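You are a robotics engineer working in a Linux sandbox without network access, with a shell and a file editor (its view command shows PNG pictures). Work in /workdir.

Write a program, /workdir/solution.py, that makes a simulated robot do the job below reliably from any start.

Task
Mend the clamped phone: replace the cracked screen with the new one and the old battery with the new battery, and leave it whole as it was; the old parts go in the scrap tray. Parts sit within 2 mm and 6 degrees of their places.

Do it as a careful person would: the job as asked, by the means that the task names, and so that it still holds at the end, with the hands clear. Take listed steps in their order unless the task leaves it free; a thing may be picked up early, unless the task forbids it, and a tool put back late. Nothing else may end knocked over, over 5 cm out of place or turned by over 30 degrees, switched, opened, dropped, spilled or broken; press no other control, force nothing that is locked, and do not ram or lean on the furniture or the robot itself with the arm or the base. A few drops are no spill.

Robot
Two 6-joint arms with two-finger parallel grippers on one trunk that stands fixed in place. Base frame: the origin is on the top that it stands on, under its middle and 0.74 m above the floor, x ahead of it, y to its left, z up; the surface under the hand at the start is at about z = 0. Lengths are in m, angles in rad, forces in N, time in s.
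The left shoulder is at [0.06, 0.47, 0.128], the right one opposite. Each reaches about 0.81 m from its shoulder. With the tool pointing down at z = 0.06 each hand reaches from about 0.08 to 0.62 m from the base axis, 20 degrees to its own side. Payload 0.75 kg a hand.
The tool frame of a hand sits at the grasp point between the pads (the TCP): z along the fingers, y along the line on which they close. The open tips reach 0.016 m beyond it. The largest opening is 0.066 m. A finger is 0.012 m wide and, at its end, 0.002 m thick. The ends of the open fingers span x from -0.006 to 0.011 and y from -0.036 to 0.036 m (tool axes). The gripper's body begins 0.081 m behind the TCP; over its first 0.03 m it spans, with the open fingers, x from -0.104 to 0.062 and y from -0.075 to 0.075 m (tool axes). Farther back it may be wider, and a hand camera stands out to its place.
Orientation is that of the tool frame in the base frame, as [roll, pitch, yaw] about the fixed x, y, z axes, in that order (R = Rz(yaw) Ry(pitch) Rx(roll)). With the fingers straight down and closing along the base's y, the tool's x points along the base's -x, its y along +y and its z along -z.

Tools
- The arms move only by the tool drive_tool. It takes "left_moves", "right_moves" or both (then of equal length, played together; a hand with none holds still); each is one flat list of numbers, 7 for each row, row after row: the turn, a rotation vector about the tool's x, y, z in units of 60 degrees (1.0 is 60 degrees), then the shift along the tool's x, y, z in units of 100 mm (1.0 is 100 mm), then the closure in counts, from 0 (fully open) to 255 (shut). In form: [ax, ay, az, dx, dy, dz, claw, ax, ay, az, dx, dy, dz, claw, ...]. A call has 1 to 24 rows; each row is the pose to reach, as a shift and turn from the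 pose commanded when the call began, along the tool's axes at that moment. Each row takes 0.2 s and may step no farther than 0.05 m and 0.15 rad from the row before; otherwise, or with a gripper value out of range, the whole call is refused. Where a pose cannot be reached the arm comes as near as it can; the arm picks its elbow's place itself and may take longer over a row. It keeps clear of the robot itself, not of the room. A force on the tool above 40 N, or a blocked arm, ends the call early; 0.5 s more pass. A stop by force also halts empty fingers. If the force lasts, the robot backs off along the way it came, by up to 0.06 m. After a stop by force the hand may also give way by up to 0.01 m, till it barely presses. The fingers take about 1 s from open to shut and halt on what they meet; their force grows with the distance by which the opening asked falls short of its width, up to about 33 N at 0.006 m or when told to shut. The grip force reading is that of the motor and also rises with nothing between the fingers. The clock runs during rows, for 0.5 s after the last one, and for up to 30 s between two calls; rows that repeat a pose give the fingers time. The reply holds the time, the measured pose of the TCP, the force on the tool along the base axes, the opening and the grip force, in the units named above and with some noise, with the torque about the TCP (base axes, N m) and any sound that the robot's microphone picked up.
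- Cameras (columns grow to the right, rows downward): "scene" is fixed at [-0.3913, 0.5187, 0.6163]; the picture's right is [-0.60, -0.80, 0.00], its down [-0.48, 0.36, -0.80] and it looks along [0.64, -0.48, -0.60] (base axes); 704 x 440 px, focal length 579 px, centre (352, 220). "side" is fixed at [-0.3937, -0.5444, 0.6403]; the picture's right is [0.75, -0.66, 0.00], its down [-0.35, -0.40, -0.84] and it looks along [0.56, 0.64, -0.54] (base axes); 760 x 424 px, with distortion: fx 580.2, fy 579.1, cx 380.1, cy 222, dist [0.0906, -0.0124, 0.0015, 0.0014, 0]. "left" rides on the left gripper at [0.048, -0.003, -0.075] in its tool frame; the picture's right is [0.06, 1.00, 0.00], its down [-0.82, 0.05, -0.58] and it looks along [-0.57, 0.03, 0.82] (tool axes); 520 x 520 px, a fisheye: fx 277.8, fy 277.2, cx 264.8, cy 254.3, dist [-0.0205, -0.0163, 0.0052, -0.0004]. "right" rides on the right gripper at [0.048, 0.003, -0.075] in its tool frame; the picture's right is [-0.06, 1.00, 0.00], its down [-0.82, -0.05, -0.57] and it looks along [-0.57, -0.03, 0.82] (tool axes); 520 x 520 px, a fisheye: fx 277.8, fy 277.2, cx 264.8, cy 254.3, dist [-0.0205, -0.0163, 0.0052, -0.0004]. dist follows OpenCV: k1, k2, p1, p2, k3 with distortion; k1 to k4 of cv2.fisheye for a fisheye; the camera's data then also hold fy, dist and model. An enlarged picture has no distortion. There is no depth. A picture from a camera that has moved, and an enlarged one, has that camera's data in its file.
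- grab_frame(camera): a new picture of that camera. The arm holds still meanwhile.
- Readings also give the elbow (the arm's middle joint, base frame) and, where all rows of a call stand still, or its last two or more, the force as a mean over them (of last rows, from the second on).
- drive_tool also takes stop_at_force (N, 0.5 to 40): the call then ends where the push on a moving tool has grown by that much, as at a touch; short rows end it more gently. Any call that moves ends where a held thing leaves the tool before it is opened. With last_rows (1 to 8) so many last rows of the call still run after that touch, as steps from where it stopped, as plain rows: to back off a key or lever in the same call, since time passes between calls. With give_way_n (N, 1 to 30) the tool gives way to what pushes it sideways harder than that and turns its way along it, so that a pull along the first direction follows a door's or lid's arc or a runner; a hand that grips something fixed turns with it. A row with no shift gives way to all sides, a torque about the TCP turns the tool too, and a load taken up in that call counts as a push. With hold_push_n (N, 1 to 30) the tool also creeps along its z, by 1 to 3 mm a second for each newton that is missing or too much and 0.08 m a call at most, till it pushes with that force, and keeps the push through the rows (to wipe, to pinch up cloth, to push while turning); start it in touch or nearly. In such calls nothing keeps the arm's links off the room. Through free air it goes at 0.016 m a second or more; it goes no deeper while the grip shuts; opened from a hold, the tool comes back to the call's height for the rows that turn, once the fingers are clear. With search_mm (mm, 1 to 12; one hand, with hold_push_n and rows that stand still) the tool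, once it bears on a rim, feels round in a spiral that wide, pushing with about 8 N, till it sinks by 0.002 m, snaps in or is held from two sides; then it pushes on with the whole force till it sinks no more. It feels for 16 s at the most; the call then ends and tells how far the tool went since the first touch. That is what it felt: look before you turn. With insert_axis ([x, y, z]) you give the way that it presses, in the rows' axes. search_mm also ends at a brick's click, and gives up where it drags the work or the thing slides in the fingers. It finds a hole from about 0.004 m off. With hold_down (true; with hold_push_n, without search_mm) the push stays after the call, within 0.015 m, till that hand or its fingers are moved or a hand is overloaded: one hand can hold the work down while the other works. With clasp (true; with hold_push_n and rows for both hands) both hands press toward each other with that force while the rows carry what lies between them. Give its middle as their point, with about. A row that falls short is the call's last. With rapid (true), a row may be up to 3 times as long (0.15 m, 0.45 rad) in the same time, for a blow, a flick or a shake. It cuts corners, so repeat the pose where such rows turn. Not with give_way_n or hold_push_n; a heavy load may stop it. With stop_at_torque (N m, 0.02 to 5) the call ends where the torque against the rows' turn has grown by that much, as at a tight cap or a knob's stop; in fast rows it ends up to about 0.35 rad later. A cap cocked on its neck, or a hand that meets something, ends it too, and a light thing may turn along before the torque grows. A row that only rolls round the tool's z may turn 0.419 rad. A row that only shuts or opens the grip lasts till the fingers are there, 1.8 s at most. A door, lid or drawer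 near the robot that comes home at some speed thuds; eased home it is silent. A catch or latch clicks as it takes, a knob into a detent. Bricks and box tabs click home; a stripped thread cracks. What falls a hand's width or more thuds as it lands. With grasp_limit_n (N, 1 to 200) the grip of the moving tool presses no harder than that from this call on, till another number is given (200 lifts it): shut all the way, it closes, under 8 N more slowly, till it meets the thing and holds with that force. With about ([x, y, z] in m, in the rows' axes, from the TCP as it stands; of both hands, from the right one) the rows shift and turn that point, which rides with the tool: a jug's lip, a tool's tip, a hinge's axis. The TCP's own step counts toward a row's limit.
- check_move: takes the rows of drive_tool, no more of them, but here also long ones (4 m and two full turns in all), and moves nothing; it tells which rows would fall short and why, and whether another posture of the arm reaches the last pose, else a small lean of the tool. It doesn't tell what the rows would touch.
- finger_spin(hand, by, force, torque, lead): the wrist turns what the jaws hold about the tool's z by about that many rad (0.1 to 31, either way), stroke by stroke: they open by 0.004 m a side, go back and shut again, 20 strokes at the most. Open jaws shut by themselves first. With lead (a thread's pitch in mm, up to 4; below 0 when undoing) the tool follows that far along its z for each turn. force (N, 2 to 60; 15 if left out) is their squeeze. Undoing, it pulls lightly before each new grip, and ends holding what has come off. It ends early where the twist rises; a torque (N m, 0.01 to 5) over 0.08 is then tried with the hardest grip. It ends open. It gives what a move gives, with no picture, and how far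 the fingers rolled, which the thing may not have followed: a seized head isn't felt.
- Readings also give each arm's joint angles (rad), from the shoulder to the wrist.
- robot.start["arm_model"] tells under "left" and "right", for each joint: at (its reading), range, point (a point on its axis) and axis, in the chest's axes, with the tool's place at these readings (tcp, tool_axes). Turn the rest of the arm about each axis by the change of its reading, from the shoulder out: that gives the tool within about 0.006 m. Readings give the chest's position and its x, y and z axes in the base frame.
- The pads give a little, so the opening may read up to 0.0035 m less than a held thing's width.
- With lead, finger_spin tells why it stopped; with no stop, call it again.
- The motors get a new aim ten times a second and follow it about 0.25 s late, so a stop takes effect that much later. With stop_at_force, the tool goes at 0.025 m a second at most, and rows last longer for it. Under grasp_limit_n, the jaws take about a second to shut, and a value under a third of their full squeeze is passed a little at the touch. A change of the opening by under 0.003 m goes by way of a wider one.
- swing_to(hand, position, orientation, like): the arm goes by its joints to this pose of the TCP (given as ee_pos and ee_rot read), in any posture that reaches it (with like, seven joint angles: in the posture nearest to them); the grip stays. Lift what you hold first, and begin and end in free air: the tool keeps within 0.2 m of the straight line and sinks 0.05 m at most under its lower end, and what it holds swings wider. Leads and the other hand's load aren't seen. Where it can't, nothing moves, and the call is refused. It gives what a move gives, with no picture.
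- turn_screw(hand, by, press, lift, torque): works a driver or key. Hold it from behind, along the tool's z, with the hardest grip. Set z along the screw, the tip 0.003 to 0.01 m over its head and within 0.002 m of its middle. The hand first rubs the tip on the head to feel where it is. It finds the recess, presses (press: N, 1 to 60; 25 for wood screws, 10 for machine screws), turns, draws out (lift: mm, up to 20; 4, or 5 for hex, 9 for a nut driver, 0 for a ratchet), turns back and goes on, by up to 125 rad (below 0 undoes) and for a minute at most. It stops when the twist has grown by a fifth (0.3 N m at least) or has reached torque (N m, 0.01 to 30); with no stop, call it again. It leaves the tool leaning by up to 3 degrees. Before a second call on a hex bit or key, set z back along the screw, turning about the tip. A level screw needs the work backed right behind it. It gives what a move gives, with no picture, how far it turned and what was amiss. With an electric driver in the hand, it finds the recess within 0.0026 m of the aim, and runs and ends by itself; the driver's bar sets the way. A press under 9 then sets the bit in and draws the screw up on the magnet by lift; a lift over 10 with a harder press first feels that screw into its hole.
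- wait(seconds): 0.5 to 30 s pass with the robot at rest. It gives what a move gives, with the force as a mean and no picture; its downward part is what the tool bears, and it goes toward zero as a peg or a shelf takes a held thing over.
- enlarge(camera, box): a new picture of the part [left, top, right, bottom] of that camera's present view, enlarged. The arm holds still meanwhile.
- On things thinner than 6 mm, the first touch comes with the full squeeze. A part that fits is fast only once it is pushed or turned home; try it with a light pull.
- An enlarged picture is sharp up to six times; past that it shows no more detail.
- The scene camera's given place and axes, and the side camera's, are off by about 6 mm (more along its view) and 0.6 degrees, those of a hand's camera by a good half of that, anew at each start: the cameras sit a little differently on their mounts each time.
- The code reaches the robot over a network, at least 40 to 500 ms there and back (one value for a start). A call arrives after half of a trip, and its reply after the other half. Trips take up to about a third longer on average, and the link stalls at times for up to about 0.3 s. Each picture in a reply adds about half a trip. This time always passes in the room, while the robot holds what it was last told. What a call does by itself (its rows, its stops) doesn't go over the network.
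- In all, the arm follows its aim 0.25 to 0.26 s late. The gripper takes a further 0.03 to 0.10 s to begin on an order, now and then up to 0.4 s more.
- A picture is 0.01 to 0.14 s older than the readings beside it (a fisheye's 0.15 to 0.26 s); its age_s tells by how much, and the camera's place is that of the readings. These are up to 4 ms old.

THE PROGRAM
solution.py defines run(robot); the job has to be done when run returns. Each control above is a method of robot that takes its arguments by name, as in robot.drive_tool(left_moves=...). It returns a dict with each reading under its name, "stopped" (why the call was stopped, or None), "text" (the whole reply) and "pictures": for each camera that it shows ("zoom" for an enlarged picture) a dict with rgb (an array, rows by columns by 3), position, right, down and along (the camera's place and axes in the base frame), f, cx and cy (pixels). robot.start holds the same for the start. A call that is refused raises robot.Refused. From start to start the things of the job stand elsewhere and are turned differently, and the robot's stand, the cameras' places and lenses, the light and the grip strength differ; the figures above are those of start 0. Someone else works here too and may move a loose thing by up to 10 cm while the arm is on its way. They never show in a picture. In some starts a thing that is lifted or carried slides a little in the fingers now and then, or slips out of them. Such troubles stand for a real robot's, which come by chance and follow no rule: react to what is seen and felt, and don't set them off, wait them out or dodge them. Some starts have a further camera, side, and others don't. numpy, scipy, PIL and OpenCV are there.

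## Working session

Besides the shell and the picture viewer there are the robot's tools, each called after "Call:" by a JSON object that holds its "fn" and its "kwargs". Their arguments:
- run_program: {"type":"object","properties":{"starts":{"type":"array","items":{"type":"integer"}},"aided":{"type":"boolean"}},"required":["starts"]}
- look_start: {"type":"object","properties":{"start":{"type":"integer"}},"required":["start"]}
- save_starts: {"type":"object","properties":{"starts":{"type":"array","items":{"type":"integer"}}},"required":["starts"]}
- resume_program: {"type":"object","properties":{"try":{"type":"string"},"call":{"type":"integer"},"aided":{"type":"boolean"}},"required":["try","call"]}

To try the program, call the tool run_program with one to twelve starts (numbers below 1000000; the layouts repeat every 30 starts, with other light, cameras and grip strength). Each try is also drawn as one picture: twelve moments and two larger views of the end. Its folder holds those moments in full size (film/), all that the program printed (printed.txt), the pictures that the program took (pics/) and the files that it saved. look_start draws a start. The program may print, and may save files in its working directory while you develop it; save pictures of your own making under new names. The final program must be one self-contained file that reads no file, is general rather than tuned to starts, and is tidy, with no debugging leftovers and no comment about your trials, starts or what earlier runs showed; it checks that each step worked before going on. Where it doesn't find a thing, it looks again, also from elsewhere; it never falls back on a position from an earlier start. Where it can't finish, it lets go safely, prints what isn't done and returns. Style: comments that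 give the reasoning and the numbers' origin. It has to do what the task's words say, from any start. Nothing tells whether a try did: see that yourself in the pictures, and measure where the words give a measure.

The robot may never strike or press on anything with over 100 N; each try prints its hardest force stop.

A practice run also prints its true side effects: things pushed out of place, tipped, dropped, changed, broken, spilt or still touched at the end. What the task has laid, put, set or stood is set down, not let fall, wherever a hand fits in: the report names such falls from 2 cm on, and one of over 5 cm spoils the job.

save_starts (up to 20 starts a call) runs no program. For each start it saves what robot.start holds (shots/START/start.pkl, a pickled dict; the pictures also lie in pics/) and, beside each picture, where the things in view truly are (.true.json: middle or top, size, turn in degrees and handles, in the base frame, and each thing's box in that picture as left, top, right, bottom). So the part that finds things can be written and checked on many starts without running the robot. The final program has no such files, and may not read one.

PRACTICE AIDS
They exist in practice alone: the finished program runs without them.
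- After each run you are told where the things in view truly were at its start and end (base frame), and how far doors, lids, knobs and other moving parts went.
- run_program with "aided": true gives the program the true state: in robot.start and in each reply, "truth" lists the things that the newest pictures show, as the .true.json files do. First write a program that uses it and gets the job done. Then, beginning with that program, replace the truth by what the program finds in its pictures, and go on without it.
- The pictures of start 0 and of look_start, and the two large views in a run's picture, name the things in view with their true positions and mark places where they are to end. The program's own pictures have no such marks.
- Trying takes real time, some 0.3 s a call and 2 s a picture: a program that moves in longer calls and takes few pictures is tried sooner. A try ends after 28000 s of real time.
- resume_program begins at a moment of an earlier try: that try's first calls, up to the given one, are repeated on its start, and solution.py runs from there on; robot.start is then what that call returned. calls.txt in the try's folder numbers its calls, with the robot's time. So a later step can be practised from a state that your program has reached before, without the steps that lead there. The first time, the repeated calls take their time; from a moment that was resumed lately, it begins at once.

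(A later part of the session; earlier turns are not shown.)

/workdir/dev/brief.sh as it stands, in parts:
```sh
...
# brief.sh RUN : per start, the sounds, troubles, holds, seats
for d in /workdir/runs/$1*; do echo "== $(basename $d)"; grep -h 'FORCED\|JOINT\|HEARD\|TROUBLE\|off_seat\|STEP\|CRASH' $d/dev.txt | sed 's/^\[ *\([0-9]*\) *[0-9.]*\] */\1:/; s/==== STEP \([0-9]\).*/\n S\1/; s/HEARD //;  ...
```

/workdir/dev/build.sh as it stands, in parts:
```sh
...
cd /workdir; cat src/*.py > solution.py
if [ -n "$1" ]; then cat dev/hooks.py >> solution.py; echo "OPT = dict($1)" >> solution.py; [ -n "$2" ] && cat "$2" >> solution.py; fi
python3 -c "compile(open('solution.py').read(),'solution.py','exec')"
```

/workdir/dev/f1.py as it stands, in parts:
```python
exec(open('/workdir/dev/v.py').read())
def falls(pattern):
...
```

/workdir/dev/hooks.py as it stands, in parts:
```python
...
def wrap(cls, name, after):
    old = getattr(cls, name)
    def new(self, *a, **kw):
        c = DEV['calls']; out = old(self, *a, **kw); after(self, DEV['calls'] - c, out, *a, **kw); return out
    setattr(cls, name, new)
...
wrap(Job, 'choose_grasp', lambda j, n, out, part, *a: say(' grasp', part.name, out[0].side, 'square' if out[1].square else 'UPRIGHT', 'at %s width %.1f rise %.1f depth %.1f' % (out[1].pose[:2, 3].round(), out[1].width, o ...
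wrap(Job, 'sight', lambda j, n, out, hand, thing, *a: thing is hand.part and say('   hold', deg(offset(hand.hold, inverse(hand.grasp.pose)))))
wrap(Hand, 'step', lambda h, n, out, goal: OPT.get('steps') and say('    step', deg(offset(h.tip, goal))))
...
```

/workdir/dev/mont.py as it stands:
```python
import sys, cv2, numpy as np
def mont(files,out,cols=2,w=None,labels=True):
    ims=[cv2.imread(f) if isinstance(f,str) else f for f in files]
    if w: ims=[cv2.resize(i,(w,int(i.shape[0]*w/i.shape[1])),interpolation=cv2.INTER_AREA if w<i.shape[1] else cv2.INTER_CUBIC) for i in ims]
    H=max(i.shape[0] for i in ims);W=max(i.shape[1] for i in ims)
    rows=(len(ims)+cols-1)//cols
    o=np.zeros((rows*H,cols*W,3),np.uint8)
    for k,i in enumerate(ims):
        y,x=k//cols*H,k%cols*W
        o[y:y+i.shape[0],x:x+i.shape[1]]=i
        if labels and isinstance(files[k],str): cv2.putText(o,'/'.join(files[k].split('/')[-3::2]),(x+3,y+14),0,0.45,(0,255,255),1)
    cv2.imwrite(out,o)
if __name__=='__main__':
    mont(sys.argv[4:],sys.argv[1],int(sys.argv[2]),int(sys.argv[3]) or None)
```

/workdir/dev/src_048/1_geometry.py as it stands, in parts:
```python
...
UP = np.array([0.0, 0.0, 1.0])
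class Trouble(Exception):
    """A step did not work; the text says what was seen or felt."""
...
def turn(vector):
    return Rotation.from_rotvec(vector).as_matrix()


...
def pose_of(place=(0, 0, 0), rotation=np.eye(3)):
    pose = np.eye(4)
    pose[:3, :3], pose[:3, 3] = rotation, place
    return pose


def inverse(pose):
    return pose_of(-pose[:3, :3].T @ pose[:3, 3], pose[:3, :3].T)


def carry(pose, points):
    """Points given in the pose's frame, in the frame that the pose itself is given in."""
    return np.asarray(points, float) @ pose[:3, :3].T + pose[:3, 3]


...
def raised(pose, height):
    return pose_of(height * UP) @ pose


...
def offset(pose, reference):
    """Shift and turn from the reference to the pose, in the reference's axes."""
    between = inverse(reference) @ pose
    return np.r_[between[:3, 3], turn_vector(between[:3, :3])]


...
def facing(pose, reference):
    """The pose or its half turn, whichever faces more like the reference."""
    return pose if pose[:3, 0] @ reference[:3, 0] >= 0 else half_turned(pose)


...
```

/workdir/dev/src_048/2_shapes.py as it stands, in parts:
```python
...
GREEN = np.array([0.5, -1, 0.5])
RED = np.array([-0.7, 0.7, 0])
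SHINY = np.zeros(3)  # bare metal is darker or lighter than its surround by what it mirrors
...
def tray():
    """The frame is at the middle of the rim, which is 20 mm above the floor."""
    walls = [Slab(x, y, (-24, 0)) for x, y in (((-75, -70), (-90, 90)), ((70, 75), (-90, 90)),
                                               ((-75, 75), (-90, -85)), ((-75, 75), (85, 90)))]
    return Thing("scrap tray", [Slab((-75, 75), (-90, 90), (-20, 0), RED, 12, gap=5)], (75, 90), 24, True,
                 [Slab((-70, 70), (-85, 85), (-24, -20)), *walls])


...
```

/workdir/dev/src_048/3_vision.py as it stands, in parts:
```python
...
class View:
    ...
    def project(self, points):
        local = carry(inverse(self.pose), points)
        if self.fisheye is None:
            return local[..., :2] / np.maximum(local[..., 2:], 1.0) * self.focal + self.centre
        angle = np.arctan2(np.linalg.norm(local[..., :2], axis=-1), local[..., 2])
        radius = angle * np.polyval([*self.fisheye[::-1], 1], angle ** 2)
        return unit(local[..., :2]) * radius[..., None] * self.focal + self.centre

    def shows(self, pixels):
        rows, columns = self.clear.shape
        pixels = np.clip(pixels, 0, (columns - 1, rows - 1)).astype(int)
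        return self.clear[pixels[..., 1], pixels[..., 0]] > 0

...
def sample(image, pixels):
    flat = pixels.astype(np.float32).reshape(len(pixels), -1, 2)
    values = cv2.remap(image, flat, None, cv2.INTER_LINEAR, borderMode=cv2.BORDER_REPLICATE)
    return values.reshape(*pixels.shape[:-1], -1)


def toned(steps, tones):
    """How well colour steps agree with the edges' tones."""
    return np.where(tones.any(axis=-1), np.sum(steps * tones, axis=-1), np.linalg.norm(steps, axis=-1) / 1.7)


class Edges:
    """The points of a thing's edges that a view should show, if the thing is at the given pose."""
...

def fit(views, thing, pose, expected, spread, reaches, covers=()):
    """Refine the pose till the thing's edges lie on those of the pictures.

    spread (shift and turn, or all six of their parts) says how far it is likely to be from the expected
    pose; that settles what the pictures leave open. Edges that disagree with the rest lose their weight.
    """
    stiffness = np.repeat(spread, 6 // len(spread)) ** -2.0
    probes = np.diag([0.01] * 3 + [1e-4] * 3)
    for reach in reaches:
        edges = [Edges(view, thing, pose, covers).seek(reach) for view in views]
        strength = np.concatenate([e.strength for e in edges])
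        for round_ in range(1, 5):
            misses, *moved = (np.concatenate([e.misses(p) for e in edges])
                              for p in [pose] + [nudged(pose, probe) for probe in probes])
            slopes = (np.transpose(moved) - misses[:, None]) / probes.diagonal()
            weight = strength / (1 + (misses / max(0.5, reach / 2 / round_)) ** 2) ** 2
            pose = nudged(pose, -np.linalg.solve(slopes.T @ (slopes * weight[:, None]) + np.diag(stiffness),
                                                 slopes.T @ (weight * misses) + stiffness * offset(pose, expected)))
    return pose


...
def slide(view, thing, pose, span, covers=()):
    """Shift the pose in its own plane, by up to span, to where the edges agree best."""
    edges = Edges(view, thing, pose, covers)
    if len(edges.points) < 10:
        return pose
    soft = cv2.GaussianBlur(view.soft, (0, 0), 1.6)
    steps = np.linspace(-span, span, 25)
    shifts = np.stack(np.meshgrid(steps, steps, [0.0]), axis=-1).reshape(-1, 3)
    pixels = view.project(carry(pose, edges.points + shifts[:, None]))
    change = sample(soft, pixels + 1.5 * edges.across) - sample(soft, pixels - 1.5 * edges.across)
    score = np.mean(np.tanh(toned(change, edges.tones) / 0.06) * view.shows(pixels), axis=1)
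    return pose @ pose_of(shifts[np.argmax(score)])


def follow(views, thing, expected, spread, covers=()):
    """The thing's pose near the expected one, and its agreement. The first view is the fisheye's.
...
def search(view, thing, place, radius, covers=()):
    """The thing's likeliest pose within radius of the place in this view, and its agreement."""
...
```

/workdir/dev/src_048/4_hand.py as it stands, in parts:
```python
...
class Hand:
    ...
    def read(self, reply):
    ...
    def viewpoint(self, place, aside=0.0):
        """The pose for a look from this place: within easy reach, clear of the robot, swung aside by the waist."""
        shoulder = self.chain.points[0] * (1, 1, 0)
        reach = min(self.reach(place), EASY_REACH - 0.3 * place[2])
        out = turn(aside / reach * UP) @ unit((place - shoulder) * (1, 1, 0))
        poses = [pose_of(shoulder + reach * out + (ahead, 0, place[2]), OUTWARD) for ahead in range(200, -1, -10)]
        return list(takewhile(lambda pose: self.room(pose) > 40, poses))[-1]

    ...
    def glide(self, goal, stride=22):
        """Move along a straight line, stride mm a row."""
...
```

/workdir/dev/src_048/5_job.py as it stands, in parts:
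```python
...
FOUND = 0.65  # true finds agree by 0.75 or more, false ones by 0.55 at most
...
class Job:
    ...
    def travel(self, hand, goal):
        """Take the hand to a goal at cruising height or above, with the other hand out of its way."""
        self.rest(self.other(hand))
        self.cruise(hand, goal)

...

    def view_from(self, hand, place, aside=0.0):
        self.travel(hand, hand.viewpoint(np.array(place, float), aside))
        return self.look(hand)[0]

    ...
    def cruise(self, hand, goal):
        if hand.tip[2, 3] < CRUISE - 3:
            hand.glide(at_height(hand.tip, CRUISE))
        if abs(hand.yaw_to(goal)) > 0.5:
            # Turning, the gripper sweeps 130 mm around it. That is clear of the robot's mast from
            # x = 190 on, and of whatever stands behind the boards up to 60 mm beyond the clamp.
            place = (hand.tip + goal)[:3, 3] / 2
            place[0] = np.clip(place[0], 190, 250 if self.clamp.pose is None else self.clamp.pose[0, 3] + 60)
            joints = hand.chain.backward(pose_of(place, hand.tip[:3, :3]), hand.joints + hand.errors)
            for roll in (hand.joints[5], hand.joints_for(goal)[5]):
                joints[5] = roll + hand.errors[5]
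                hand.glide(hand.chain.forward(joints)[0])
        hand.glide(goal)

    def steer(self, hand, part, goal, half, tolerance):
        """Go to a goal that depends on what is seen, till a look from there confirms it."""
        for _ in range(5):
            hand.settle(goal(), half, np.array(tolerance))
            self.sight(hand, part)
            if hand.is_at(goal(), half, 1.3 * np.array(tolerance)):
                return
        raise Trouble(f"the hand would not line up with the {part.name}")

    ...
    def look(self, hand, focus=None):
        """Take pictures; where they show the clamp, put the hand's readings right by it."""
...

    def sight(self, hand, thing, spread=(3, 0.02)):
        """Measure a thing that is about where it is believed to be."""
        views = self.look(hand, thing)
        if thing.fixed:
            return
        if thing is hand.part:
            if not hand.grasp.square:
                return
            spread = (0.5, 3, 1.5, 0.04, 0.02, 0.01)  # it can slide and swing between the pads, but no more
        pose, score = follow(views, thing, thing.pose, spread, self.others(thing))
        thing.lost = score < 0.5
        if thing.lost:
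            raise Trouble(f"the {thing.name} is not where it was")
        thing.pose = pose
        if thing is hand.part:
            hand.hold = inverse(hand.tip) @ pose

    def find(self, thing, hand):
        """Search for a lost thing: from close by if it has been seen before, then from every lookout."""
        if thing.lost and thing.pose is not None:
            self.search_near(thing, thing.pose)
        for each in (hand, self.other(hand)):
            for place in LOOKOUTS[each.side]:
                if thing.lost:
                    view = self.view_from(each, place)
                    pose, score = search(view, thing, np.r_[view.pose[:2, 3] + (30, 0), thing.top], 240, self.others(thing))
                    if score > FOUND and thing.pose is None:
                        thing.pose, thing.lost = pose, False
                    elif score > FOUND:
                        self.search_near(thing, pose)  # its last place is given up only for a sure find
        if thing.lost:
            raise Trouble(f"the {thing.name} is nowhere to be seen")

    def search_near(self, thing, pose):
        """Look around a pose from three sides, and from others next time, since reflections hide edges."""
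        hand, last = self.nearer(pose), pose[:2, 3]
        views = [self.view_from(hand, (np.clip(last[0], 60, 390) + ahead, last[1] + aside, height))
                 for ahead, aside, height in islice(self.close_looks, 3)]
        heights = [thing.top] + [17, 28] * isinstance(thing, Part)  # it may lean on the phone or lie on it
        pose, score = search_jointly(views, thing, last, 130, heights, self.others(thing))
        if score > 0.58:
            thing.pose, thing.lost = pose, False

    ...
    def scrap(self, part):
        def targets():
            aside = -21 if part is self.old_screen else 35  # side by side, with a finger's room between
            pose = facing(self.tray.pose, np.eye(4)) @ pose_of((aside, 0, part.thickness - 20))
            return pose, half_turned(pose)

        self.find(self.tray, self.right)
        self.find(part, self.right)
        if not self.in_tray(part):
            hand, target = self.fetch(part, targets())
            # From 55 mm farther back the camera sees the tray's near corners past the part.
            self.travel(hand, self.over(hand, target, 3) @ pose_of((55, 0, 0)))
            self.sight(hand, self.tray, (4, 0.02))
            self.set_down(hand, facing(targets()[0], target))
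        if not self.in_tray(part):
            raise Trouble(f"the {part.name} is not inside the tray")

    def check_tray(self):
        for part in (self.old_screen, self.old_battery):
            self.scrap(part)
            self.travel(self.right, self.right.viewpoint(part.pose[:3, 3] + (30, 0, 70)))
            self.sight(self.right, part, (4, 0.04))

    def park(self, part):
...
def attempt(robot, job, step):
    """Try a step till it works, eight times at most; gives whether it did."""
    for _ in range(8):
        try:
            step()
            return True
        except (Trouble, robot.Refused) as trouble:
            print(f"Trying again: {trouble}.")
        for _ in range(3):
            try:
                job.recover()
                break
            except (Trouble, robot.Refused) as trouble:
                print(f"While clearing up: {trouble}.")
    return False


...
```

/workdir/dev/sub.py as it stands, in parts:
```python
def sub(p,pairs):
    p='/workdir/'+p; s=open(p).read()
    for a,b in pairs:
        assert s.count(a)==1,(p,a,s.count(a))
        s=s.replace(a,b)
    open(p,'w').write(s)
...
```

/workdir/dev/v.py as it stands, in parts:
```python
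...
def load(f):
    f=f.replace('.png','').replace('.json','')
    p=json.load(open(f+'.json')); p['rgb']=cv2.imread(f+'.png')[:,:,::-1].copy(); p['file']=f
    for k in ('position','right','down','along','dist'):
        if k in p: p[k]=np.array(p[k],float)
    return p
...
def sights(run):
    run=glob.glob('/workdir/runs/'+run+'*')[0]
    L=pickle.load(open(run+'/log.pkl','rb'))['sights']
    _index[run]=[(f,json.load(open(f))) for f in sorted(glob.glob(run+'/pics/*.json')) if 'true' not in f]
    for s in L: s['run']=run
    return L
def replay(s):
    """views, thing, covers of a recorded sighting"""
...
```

```bash
cd /workdir; ls runs/051_start50/o*; python3 dev/mont.py dev/m1.png 3 500 runs/051_start50/o0069_scrap_tray.jpg runs/051_start50/o0112_scrap_tray.jpg $(ls runs/051_start50/o*tray.jpg | tail -1); python3 - <<'E'
import json,glob
for s in (17,0,4):
  seen=set()
  for f in glob.glob('/workdir/shots/%d/pics/*.true.json'%s):
    for t in json.load(open(f))['things']:
        if t['name'] in('leaflet','scrap tray') and t['name'] not in seen: seen.add(t['name']); print(s,t)
E
grep -h 'follow scrap tray' runs/049*/dev.txt runs/05[01]*/dev.txt | awk '{for(i=1;i<=NF;i++) if($i=="tray") print $(i+1)}' | sort -n | tr '\n' ' '
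```

```text
runs/051_start50/o0034_new_screen.jpg
runs/051_start50/o0050_clamp.jpg
runs/051_start50/o0069_scrap_tray.jpg
runs/051_start50/o0112_scrap_tray.jpg
runs/051_start50/o0152_scrap_tray.jpg
runs/051_start50/o0315_scrap_tray.jpg
runs/051_start50/o0346_old_battery.jpg
runs/051_start50/o0605_clamp.jpg
runs/051_start50/o0609_clamp.jpg
17 {'name': 'leaflet', 'centre': [0.518, 0.103, 0.133], 'size': [0.42, 0.193, 0.265], 'yaw': -89.0, 'tilt': 0, 'foot_top_z': [0.0, 0.265], 'box': [363, 70, 561, 265]}
17 {'name': 'scrap tray', 'centre': [0.218, -0.185, 0.012], 'size': [0.18, 0.15, 0.024], 'yaw': -90.0, 'tilt': 0, 'foot_top_z': [0.0, 0.024], 'box': [388, 281, 518, 382]}
0 {'name': 'scrap tray', 'centre': [0.268, -0.235, 0.012], 'size': [0.18, 0.15, 0.024], 'yaw': -90.0, 'tilt': 0, 'foot_top_z': [0.0, 0.024], 'box': [496, 280, 656, 395]}
0 {'name': 'leaflet', 'centre': [0.57, -0.003, 0.133], 'size': [0.42, 0.193, 0.265], 'yaw': -92.0, 'tilt': 0, 'foot_top_z': [0.0, 0.265], 'box': [452, 54, 715, 277]}
4 {'name': 'scrap tray', 'centre': [0.318, -0.185, 0.012], 'size': [0.18, 0.15, 0.024], 'yaw': -90.0, 'tilt': 0, 'foot_top_z': [0.0, 0.024], 'box': [196, 153, 309, 229]}
4 {'name': 'leaflet', 'centre': [0.608, 0.116, 0.133], 'size': [0.42, 0.193, 0.265], 'yaw': -91.0, 'tilt': 0, 'foot_top_z': [0.0, 0.265], 'box': [-30, 128, 264, 454]}
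0.28 0.44 0.52 0.53 0.58 0.75 0.77 0.85 0.86 0.86 0.86 0.87 0.88 0.88 0.89 0.90 0.90 0.91 0.91 0.93 0.93 0.93 0.94 0.95 0.95 0.95 0.96 0.96 0.96 0.96 0.96 0.96 0.96 0.96 0.96 0.96 0.96 0.97 0.97 0.97 0.97 0.97 0.97 0.97 0.97 0.97 0.97 0.97 0.97 0.98 0.99 0.99 0.99 0.99 0.99 0.99 0.99 0.99 0.99 0.99 0.99 0.99 0.99 1.00 1.00 
```

View /workdir/dev/m1.png

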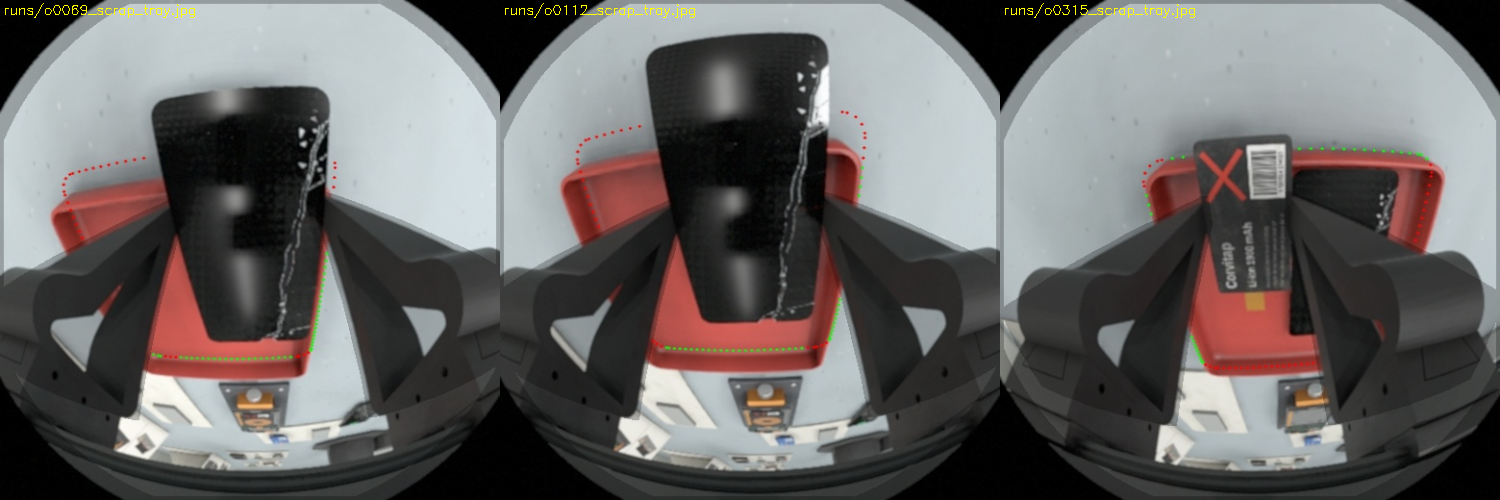

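```bash
cd /workdir; cat > dev/g1.py <<'E'
exec(open('/workdir/dev/v.py').read())
import itertools
runs=sorted(glob.glob('/workdir/runs/049*')+glob.glob('/workdir/runs/05[01]*'))
for r in runs:
    for s in sights(r.split('/')[-1]):
        if s['kind']!='follow' or s['name']=='clamp': continue
        if s['name']=='scrap tray' and s['score']<0.88 or s['score']<0.62 and len(s['args'])==2:
            views,thing,covers=replay(s)
            out=[]
            for tone in ([RED,np.array([-0.4,0.9,0])] if s['name']=='scrap tray' else [None]):
                if tone is not None: thing.shapes[0].tone=tone
                p,sc=follow(views,thing,s['expected'],s['args'],covers)
                t=time.time()
                q,sq=search(views[0],thing,s['expected'][:3,3],40,covers)
                if q is not None:
                    q,sq2=follow(views,thing,q,(2,0.02),covers)
                else: sq2=0
                out.append('f %.2f %s | s %.2f %.2f %s %.1fs'%(sc,offset(p,s['expected'])[:3].round(0),sq,sq2,None if q is None else (q-s['expected'])[:3,3].round(0),time.time()-t))
            print(r[-7:],s['call'],s['name'],'%.2f'%s['score'],' || '.join(out),flush=True)
E
python3 dev/g1.py
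```

```text
start34 67 scrap tray 0.28 f 0.28 [-0.  4. -7.] | s 0.73 0.73 [18. 20.  5.] 0.4s || f 0.80 [-19.  -6.   8.] | s 0.79 0.89 [20.  2.  8.] 0.3s
start34 138 scrap tray 0.86 f 0.86 [-4. -0. -0.] | s 0.86 0.85 [ 4.  1. -0.] 0.5s || f 0.87 [-4. -0. -0.] | s 0.86 0.86 [ 5. -3.  0.] 0.4s
start38 98 cracked screen 0.37 f 0.37 [-3. -1.  1.] | s 0.50 0.46 [-19.   2.   1.] 1.1s
start38 125 cracked screen 0.31 f 0.31 [-1. -2.  1.] | s 0.54 0.45 [-22.   0.  -2.] 0.9s
start38 320 scrap tray 0.75 f 0.75 [-8. -3.  3.] | s 0.69 0.70 [8. 3. 3.] 0.6s || f 0.85 [-7. -0.  3.] | s 0.85 0.85 [7. 0. 3.] 0.5s
start40 135 cracked screen 0.56 f 0.56 [ 1. -2. -0.] | s 0.52 0.45 [ 0. -7.  4.] 1.9s
start41 78 scrap tray 0.77 f 0.77 [-11.  -3.   4.] | s 0.92 0.92 [12.  2.  6.] 0.2s || f 0.72 [-11.  -7.   3.] | s 0.96 0.95 [12.  2.  6.] 0.1s
start41 317 bracket 0.00 f 0.00 [0. 0. 0.] | s 0.23 0.24 [11. 41. -4.] 0.7s
start43 60 scrap tray 0.88 f 0.88 [-5. -6. -1.] | s 0.89 0.88 [-5. -6. -1.] 0.5s || f 0.93 [-5. -6. -1.] | s 0.93 0.93 [-5. -6. -1.] 0.2s
start43 209 scrap tray 0.85 f 0.85 [-1.  2.  1.] | s 0.85 0.86 [-1.  2.  1.] 0.6s || f 0.95 [-1.  1.  1.] | s 0.92 0.93 [-1.  1.  1.] 0.2s
start46 470 new screen 0.21 f 0.21 [8. 1. 1.] | s 0.98 0.99 [ 22.   8. -14.] 0.5s
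start57 218 scrap tray 0.87 f 0.87 [-0.  0.  0.] | s 0.86 0.86 [ 0. -0.  0.] 0.7s || f 0.90 [-0.  0.  0.] | s 0.90 0.90 [ 0. -0.  0.] 0.6s
start31 251 scrap tray 0.86 f 0.86 [-0.  3.  3.] | s 0.84 0.84 [-0.  3.  3.] 0.4s || f 0.89 [-0.  1.  3.] | s 0.89 0.89 [-0.  1.  3.] 0.3s
start50 69 scrap tray 0.58 f 0.58 [12. -2. -8.] | s 0.79 0.79 [17. 18.  6.] 0.3s || f 0.85 [17.  9.  8.] | s 0.86 0.88 [17.  4.  9.] 0.2s
start50 112 scrap tray 0.52 f 0.52 [-1. -0.  0.] | s 0.63 0.63 [-1. 41.  1.] 0.3s || f 0.55 [-2.  0. -1.] | s 0.64 0.64 [-2. 40. -1.] 0.3s
start50 152 scrap tray 0.53 f 0.53 [ 1. -0.  1.] | s 0.68 0.71 [ 1. 29.  1.] 0.5s || f 0.58 [ 0.  1. -1.] | s 0.66 0.66 [ 0. 42. -2.] 0.4s
start50 315 scrap tray 0.44 f 0.44 [10. 10.  5.] | s 0.84 0.84 [ 9. 41.  7.] 0.4s || f 0.44 [10. 10.  5.] | s 0.66 0.69 [ 8. 29. 10.] 0.4s
start53 81 scrap tray 0.86 f 0.86 [6. 5. 5.] | s 0.88 0.88 [6. 5. 6.] 0.5s || f 0.86 [6. 4. 6.] | s 0.91 0.91 [6. 3. 6.] 0.1s
start58 414 new screen 0.02 f 0.02 [-8. -2.  3.] | s 0.10 0.07 [43. 35. -4.] 0.9s
```

```bash
cd /workdir; cat > dev/g2.py <<'E'
exec(open('/workdir/dev/v.py').read())
import sys
def slide2(view, thing, pose, span, covers=(), floor=0):
    edges = Edges(view, thing, pose, covers)
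    if len(edges.points) < 10:
        return pose
    soft = cv2.GaussianBlur(view.soft, (0, 0), 1.6)
    steps = np.linspace(-span, span, 25)
    shifts = np.stack(np.meshgrid(steps, steps, [0.0]), axis=-1).reshape(-1, 3)
    pixels = view.project(carry(pose, edges.points + shifts[:, None]))
    change = sample(soft, pixels + 1.5 * edges.across) - sample(soft, pixels - 1.5 * edges.across)
    score = np.mean(np.maximum(floor,np.tanh(toned(change, edges.tones) / 0.06)) * view.shows(pixels), axis=1)
    return pose @ pose_of(shifts[np.argmax(score)])
runs=sorted(glob.glob('/workdir/runs/049*')+glob.glob('/workdir/runs/05[01]*'))
rng=np.random.default_rng(0); res=[]
for r in runs[int(sys.argv[1])::2]:
    for s in sights(r.split('/')[-1]):
        if s['kind']!='follow' or s['name']=='clamp' or len(s['args'])!=2 or s['args'][0]<4: continue
        views,thing,covers=replay(s)
        if s['name']=='scrap tray': thing.shapes[0].tone=np.array([-0.4,0.9,0])
        for k in range(2):
            e=s['expected'] if k==0 else s['pose']@pose_of(np.r_[rng.uniform(-9,9,2),rng.uniform(-3,3)],turn(UP*rng.uniform(-.04,.04)))
            sc=[]
            for floor in (-1,-0.3,0):
                slide=lambda *a: slide2(*a,floor=floor)
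                sc.append(follow(views,thing,e,s['args'],covers)[1])
            res.append(sc)
            if np.ptp(sc)>.1 or min(sc)<.6: print(r[-7:],s['call'],s['name'],k,np.array(sc),flush=True)
res=np.array(res); print(len(res),res.mean(0),(res<.6).sum(0))
E
python3 dev/g2.py 0 > dev/o0.txt & python3 dev/g2.py 1 > dev/o1.txt; wait; cat dev/o0.txt dev/o1.txt
```

```text
start34 67 scrap tray 1 [0.42 0.42 0.42]
start40 135 cracked screen 0 [0.56 0.56 0.56]
start40 135 cracked screen 1 [0.55 0.55 0.55]
start46 470 new screen 0 [0.21 0.24 0.24]
start46 470 new screen 1 [0.23 0.24 0.24]
start50 112 scrap tray 0 [0.55 0.55 0.55]
start50 112 scrap tray 1 [0.56 0.56 0.38]
start50 152 scrap tray 0 [0.58 0.58 0.58]
start50 152 scrap tray 1 [0.55 0.55 0.55]
start50 315 scrap tray 0 [0.44 0.44 0.44]
start50 315 scrap tray 1 [0.44 0.44 0.44]
start58 414 new screen 0 [0.02 0.08 0.08]
start58 414 new screen 1 [0.03 0.03 0.02]
266 [0.92 0.92 0.92] [13 13 13]
start38 98 cracked screen 0 [0.37 0.71 0.71]
start38 98 cracked screen 1 [0.36 0.36 0.71]
start38 125 cracked screen 0 [0.31 0.31 0.44]
start38 125 cracked screen 1 [0.38 0.4  0.4 ]
start41 317 bracket 0 [0. 0. 0.]
start41 317 bracket 1 [0. 0. 0.]
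start44 409 new screen 0 [0.7  0.89 0.89]
260 [0.93 0.94 0.94] [6 5 4]
```

```bash
cd /workdir; python3 - <<'E'
exec(open('/workdir/dev/sub.py').read())
sub('src/2_shapes.py',[("RED = np.array([-0.7, 0.7, 0])","RED = np.array([-0.4, 0.9, 0])  # weighted so that a shadow within the red counts for nothing")])
sub('src/3_vision.py',[("""    score = np.mean(np.tanh(toned(change, edges.tones) / 0.06) * view.shows(pixels), axis=1)
""","""    # A step the wrong way doesn't count against a shift, as glare can reverse a true edge.
    score = np.mean(np.tanh(np.maximum(toned(change, edges.tones), 0) / 0.06) * view.shows(pixels), axis=1)
""")])
sub('src/5_job.py',[
("""    def sight(self, hand, thing, spread=(3, 0.02)):
        \"\"\"Measure a thing that is about where it is believed to be.\"\"\"
        views = self.look(hand, thing)
""","""    def sight(self, hand, thing, spread=(3, 0.02), least=0.5):
        \"\"\"Measure a thing that is about where it is believed to be; under the least agreement it is lost.\"\"\"
        views, others = self.look(hand, thing), self.others(thing)
"""),
("""        pose, score = follow(views, thing, thing.pose, spread, self.others(thing))
        thing.lost = score < 0.5
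""","""        pose, score = follow(views, thing, thing.pose, spread, others)
        if score < FOUND and thing is not hand.part:  # far from the clamp, the hand's own place may be 20 mm off
            guess, sure = search(views[0], thing, thing.pose[:3, 3], 40, others)
            if sure > FOUND:
                pose, score = follow(views, thing, facing(guess, pose) if thing.symmetric else guess, (2, 0.02), others)
        thing.lost = score < least
"""),
("""                    if score > FOUND and thing.pose is None:
                        thing.pose, thing.lost = pose, False
                    elif score > FOUND:
                        self.search_near(thing, pose)  # its last place is given up only for a sure find
""","""                    if score > 0.9 and thing.pose is None:
                        thing.pose, thing.lost = pose, False
                    elif score > FOUND:  # from one side, a picture on the leaflet can pass for the thing
                        self.search_near(thing, pose)
"""),
("""(np.clip(last[0], 60, 390) + ahead,""","""(np.clip(last[0], 60, self.clamp_x() + 100) + ahead,"""),
("""190, 250 if self.clamp.pose is None else self.clamp.pose[0, 3] + 60)""","""190, self.clamp_x() + 60)"""),
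("""    def view_from(self, hand, place, aside=0.0):
""","""    def clamp_x(self):
        \"\"\"How far out the clamp stands, or the least that it can; the leaflet's foot is 210 mm or more behind it.\"\"\"
        return 190 if self.clamp.pose is None else self.clamp.pose[0, 3]

    def view_from(self, hand, place, aside=0.0):
"""),
("""        self.sight(hand, part)
        hand.glide(raised(target, 6) @ inverse(hand.hold), stride=8)
""","""        self.sight(hand, part, least=0)  # over something dark it may show badly, and a few mm don't matter here
        hand.glide(raised(target, 6) @ inverse(hand.hold), stride=8)
"""),
("self.sight(hand, self.tray, (4, 0.02))","self.sight(hand, self.tray, (4, 0.02), FOUND)"),
("""        for part in (self.old_screen, self.old_battery):
            self.scrap(part)
            self.travel(self.right, self.right.viewpoint(part.pose[:3, 3] + (30, 0, 70)))
            self.sight(self.right, part, (4, 0.04))
""","""        old_parts = self.old_screen, self.old_battery
        for part in old_parts:
            self.scrap(part)
        self.travel(self.right, self.right.viewpoint(self.tray.pose[:3, 3] + (30, 0, 80)))
        for thing in (self.tray, *old_parts):
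            self.sight(self.right, thing, (4, 0.04))
        if not all(map(self.in_tray, old_parts)):
            raise Trouble("an old part is no longer inside the tray")
"""),
("eight times at most; gives whether it did.\"\"\"\n    for _ in range(8):","twelve times at most; gives whether it did.\"\"\"\n    for _ in range(12):"),
])
sub('dev/hooks.py',[("wrap(Job, 'sight', lambda j, n, out, hand, thing, *a:","wrap(Job, 'sight', lambda j, n, out, hand, thing, *a, **k:")])
E
sed -i 's/==== STEP \\(\[0-9\]\\)\.\*/==== STEP \\([0-9]*\\).*/' dev/brief.sh; cat dev/brief.sh
cat > dev/g3.py <<'E'
exec(open('/workdir/dev/v.py').read())
for r in sorted(glob.glob('/workdir/runs/049*')+glob.glob('/workdir/runs/05[01]*')):
    for s in sights(r.split('/')[-1]):
        if s['kind']=='search' and s['name']=='scrap tray':
            views,thing,covers=replay(s); q,sq=search(views[0],thing,*s['args'],covers); print(r[-2:],'%.2f %.2f'%(s['score'],sq),end=' | ',flush=True)
E
python3 dev/g3.py; dev/build.sh 'draw=1,draw_below=0.7,drops=1,seed=1' dev/drop.py
```

```text
#!/bin/sh
# brief.sh RUN : per start, the sounds, troubles, holds, seats
for d in /workdir/runs/$1*; do echo "== $(basename $d)"; grep -h 'FORCED\|JOINT\|HEARD\|TROUBLE\|off_seat\|STEP\|CRASH' $d/dev.txt | sed 's/^\[ *\([0-9]*\) *[0-9.]*\] */\1:/; s/==== STEP \([0-9]*\).*/\n S\1/; s/HEARD //; s/off_seat /o/; s/!!!! TROUBLE/!!/' | tr '\n' ' ' | sed 's/[0-9]*:  S/ | S/g'; echo; done
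34 1.00 1.00 | 34 1.00 1.00 | 35 0.99 1.00 | 37 0.99 0.92 | 38 0.92 0.97 | 40 0.97 0.92 | 41 1.00 1.00 | 43 1.00 1.00 | 44 0.96 0.98 | 46 1.00 0.99 | 55 0.98 0.96 | 57 0.98 0.99 | 59 1.00 0.94 | 31 0.99 0.91 | 32 0.92 0.92 | 33 0.98 0.94 | 36 0.98 0.98 | 39 0.97 0.92 | 42 0.98 0.94 | 45 0.97 0.97 | 47 1.00 1.00 | 48 0.99 0.98 | 49 0.99 0.99 | 50 1.00 1.00 | 50 1.00 1.00 | 51 0.99 0.91 | 52 1.00 0.97 | 53 1.00 0.99 | 54 0.99 0.94 | 56 0.95 1.00 | 58 0.98 0.97 | 60 0.98 0.95 | 
```

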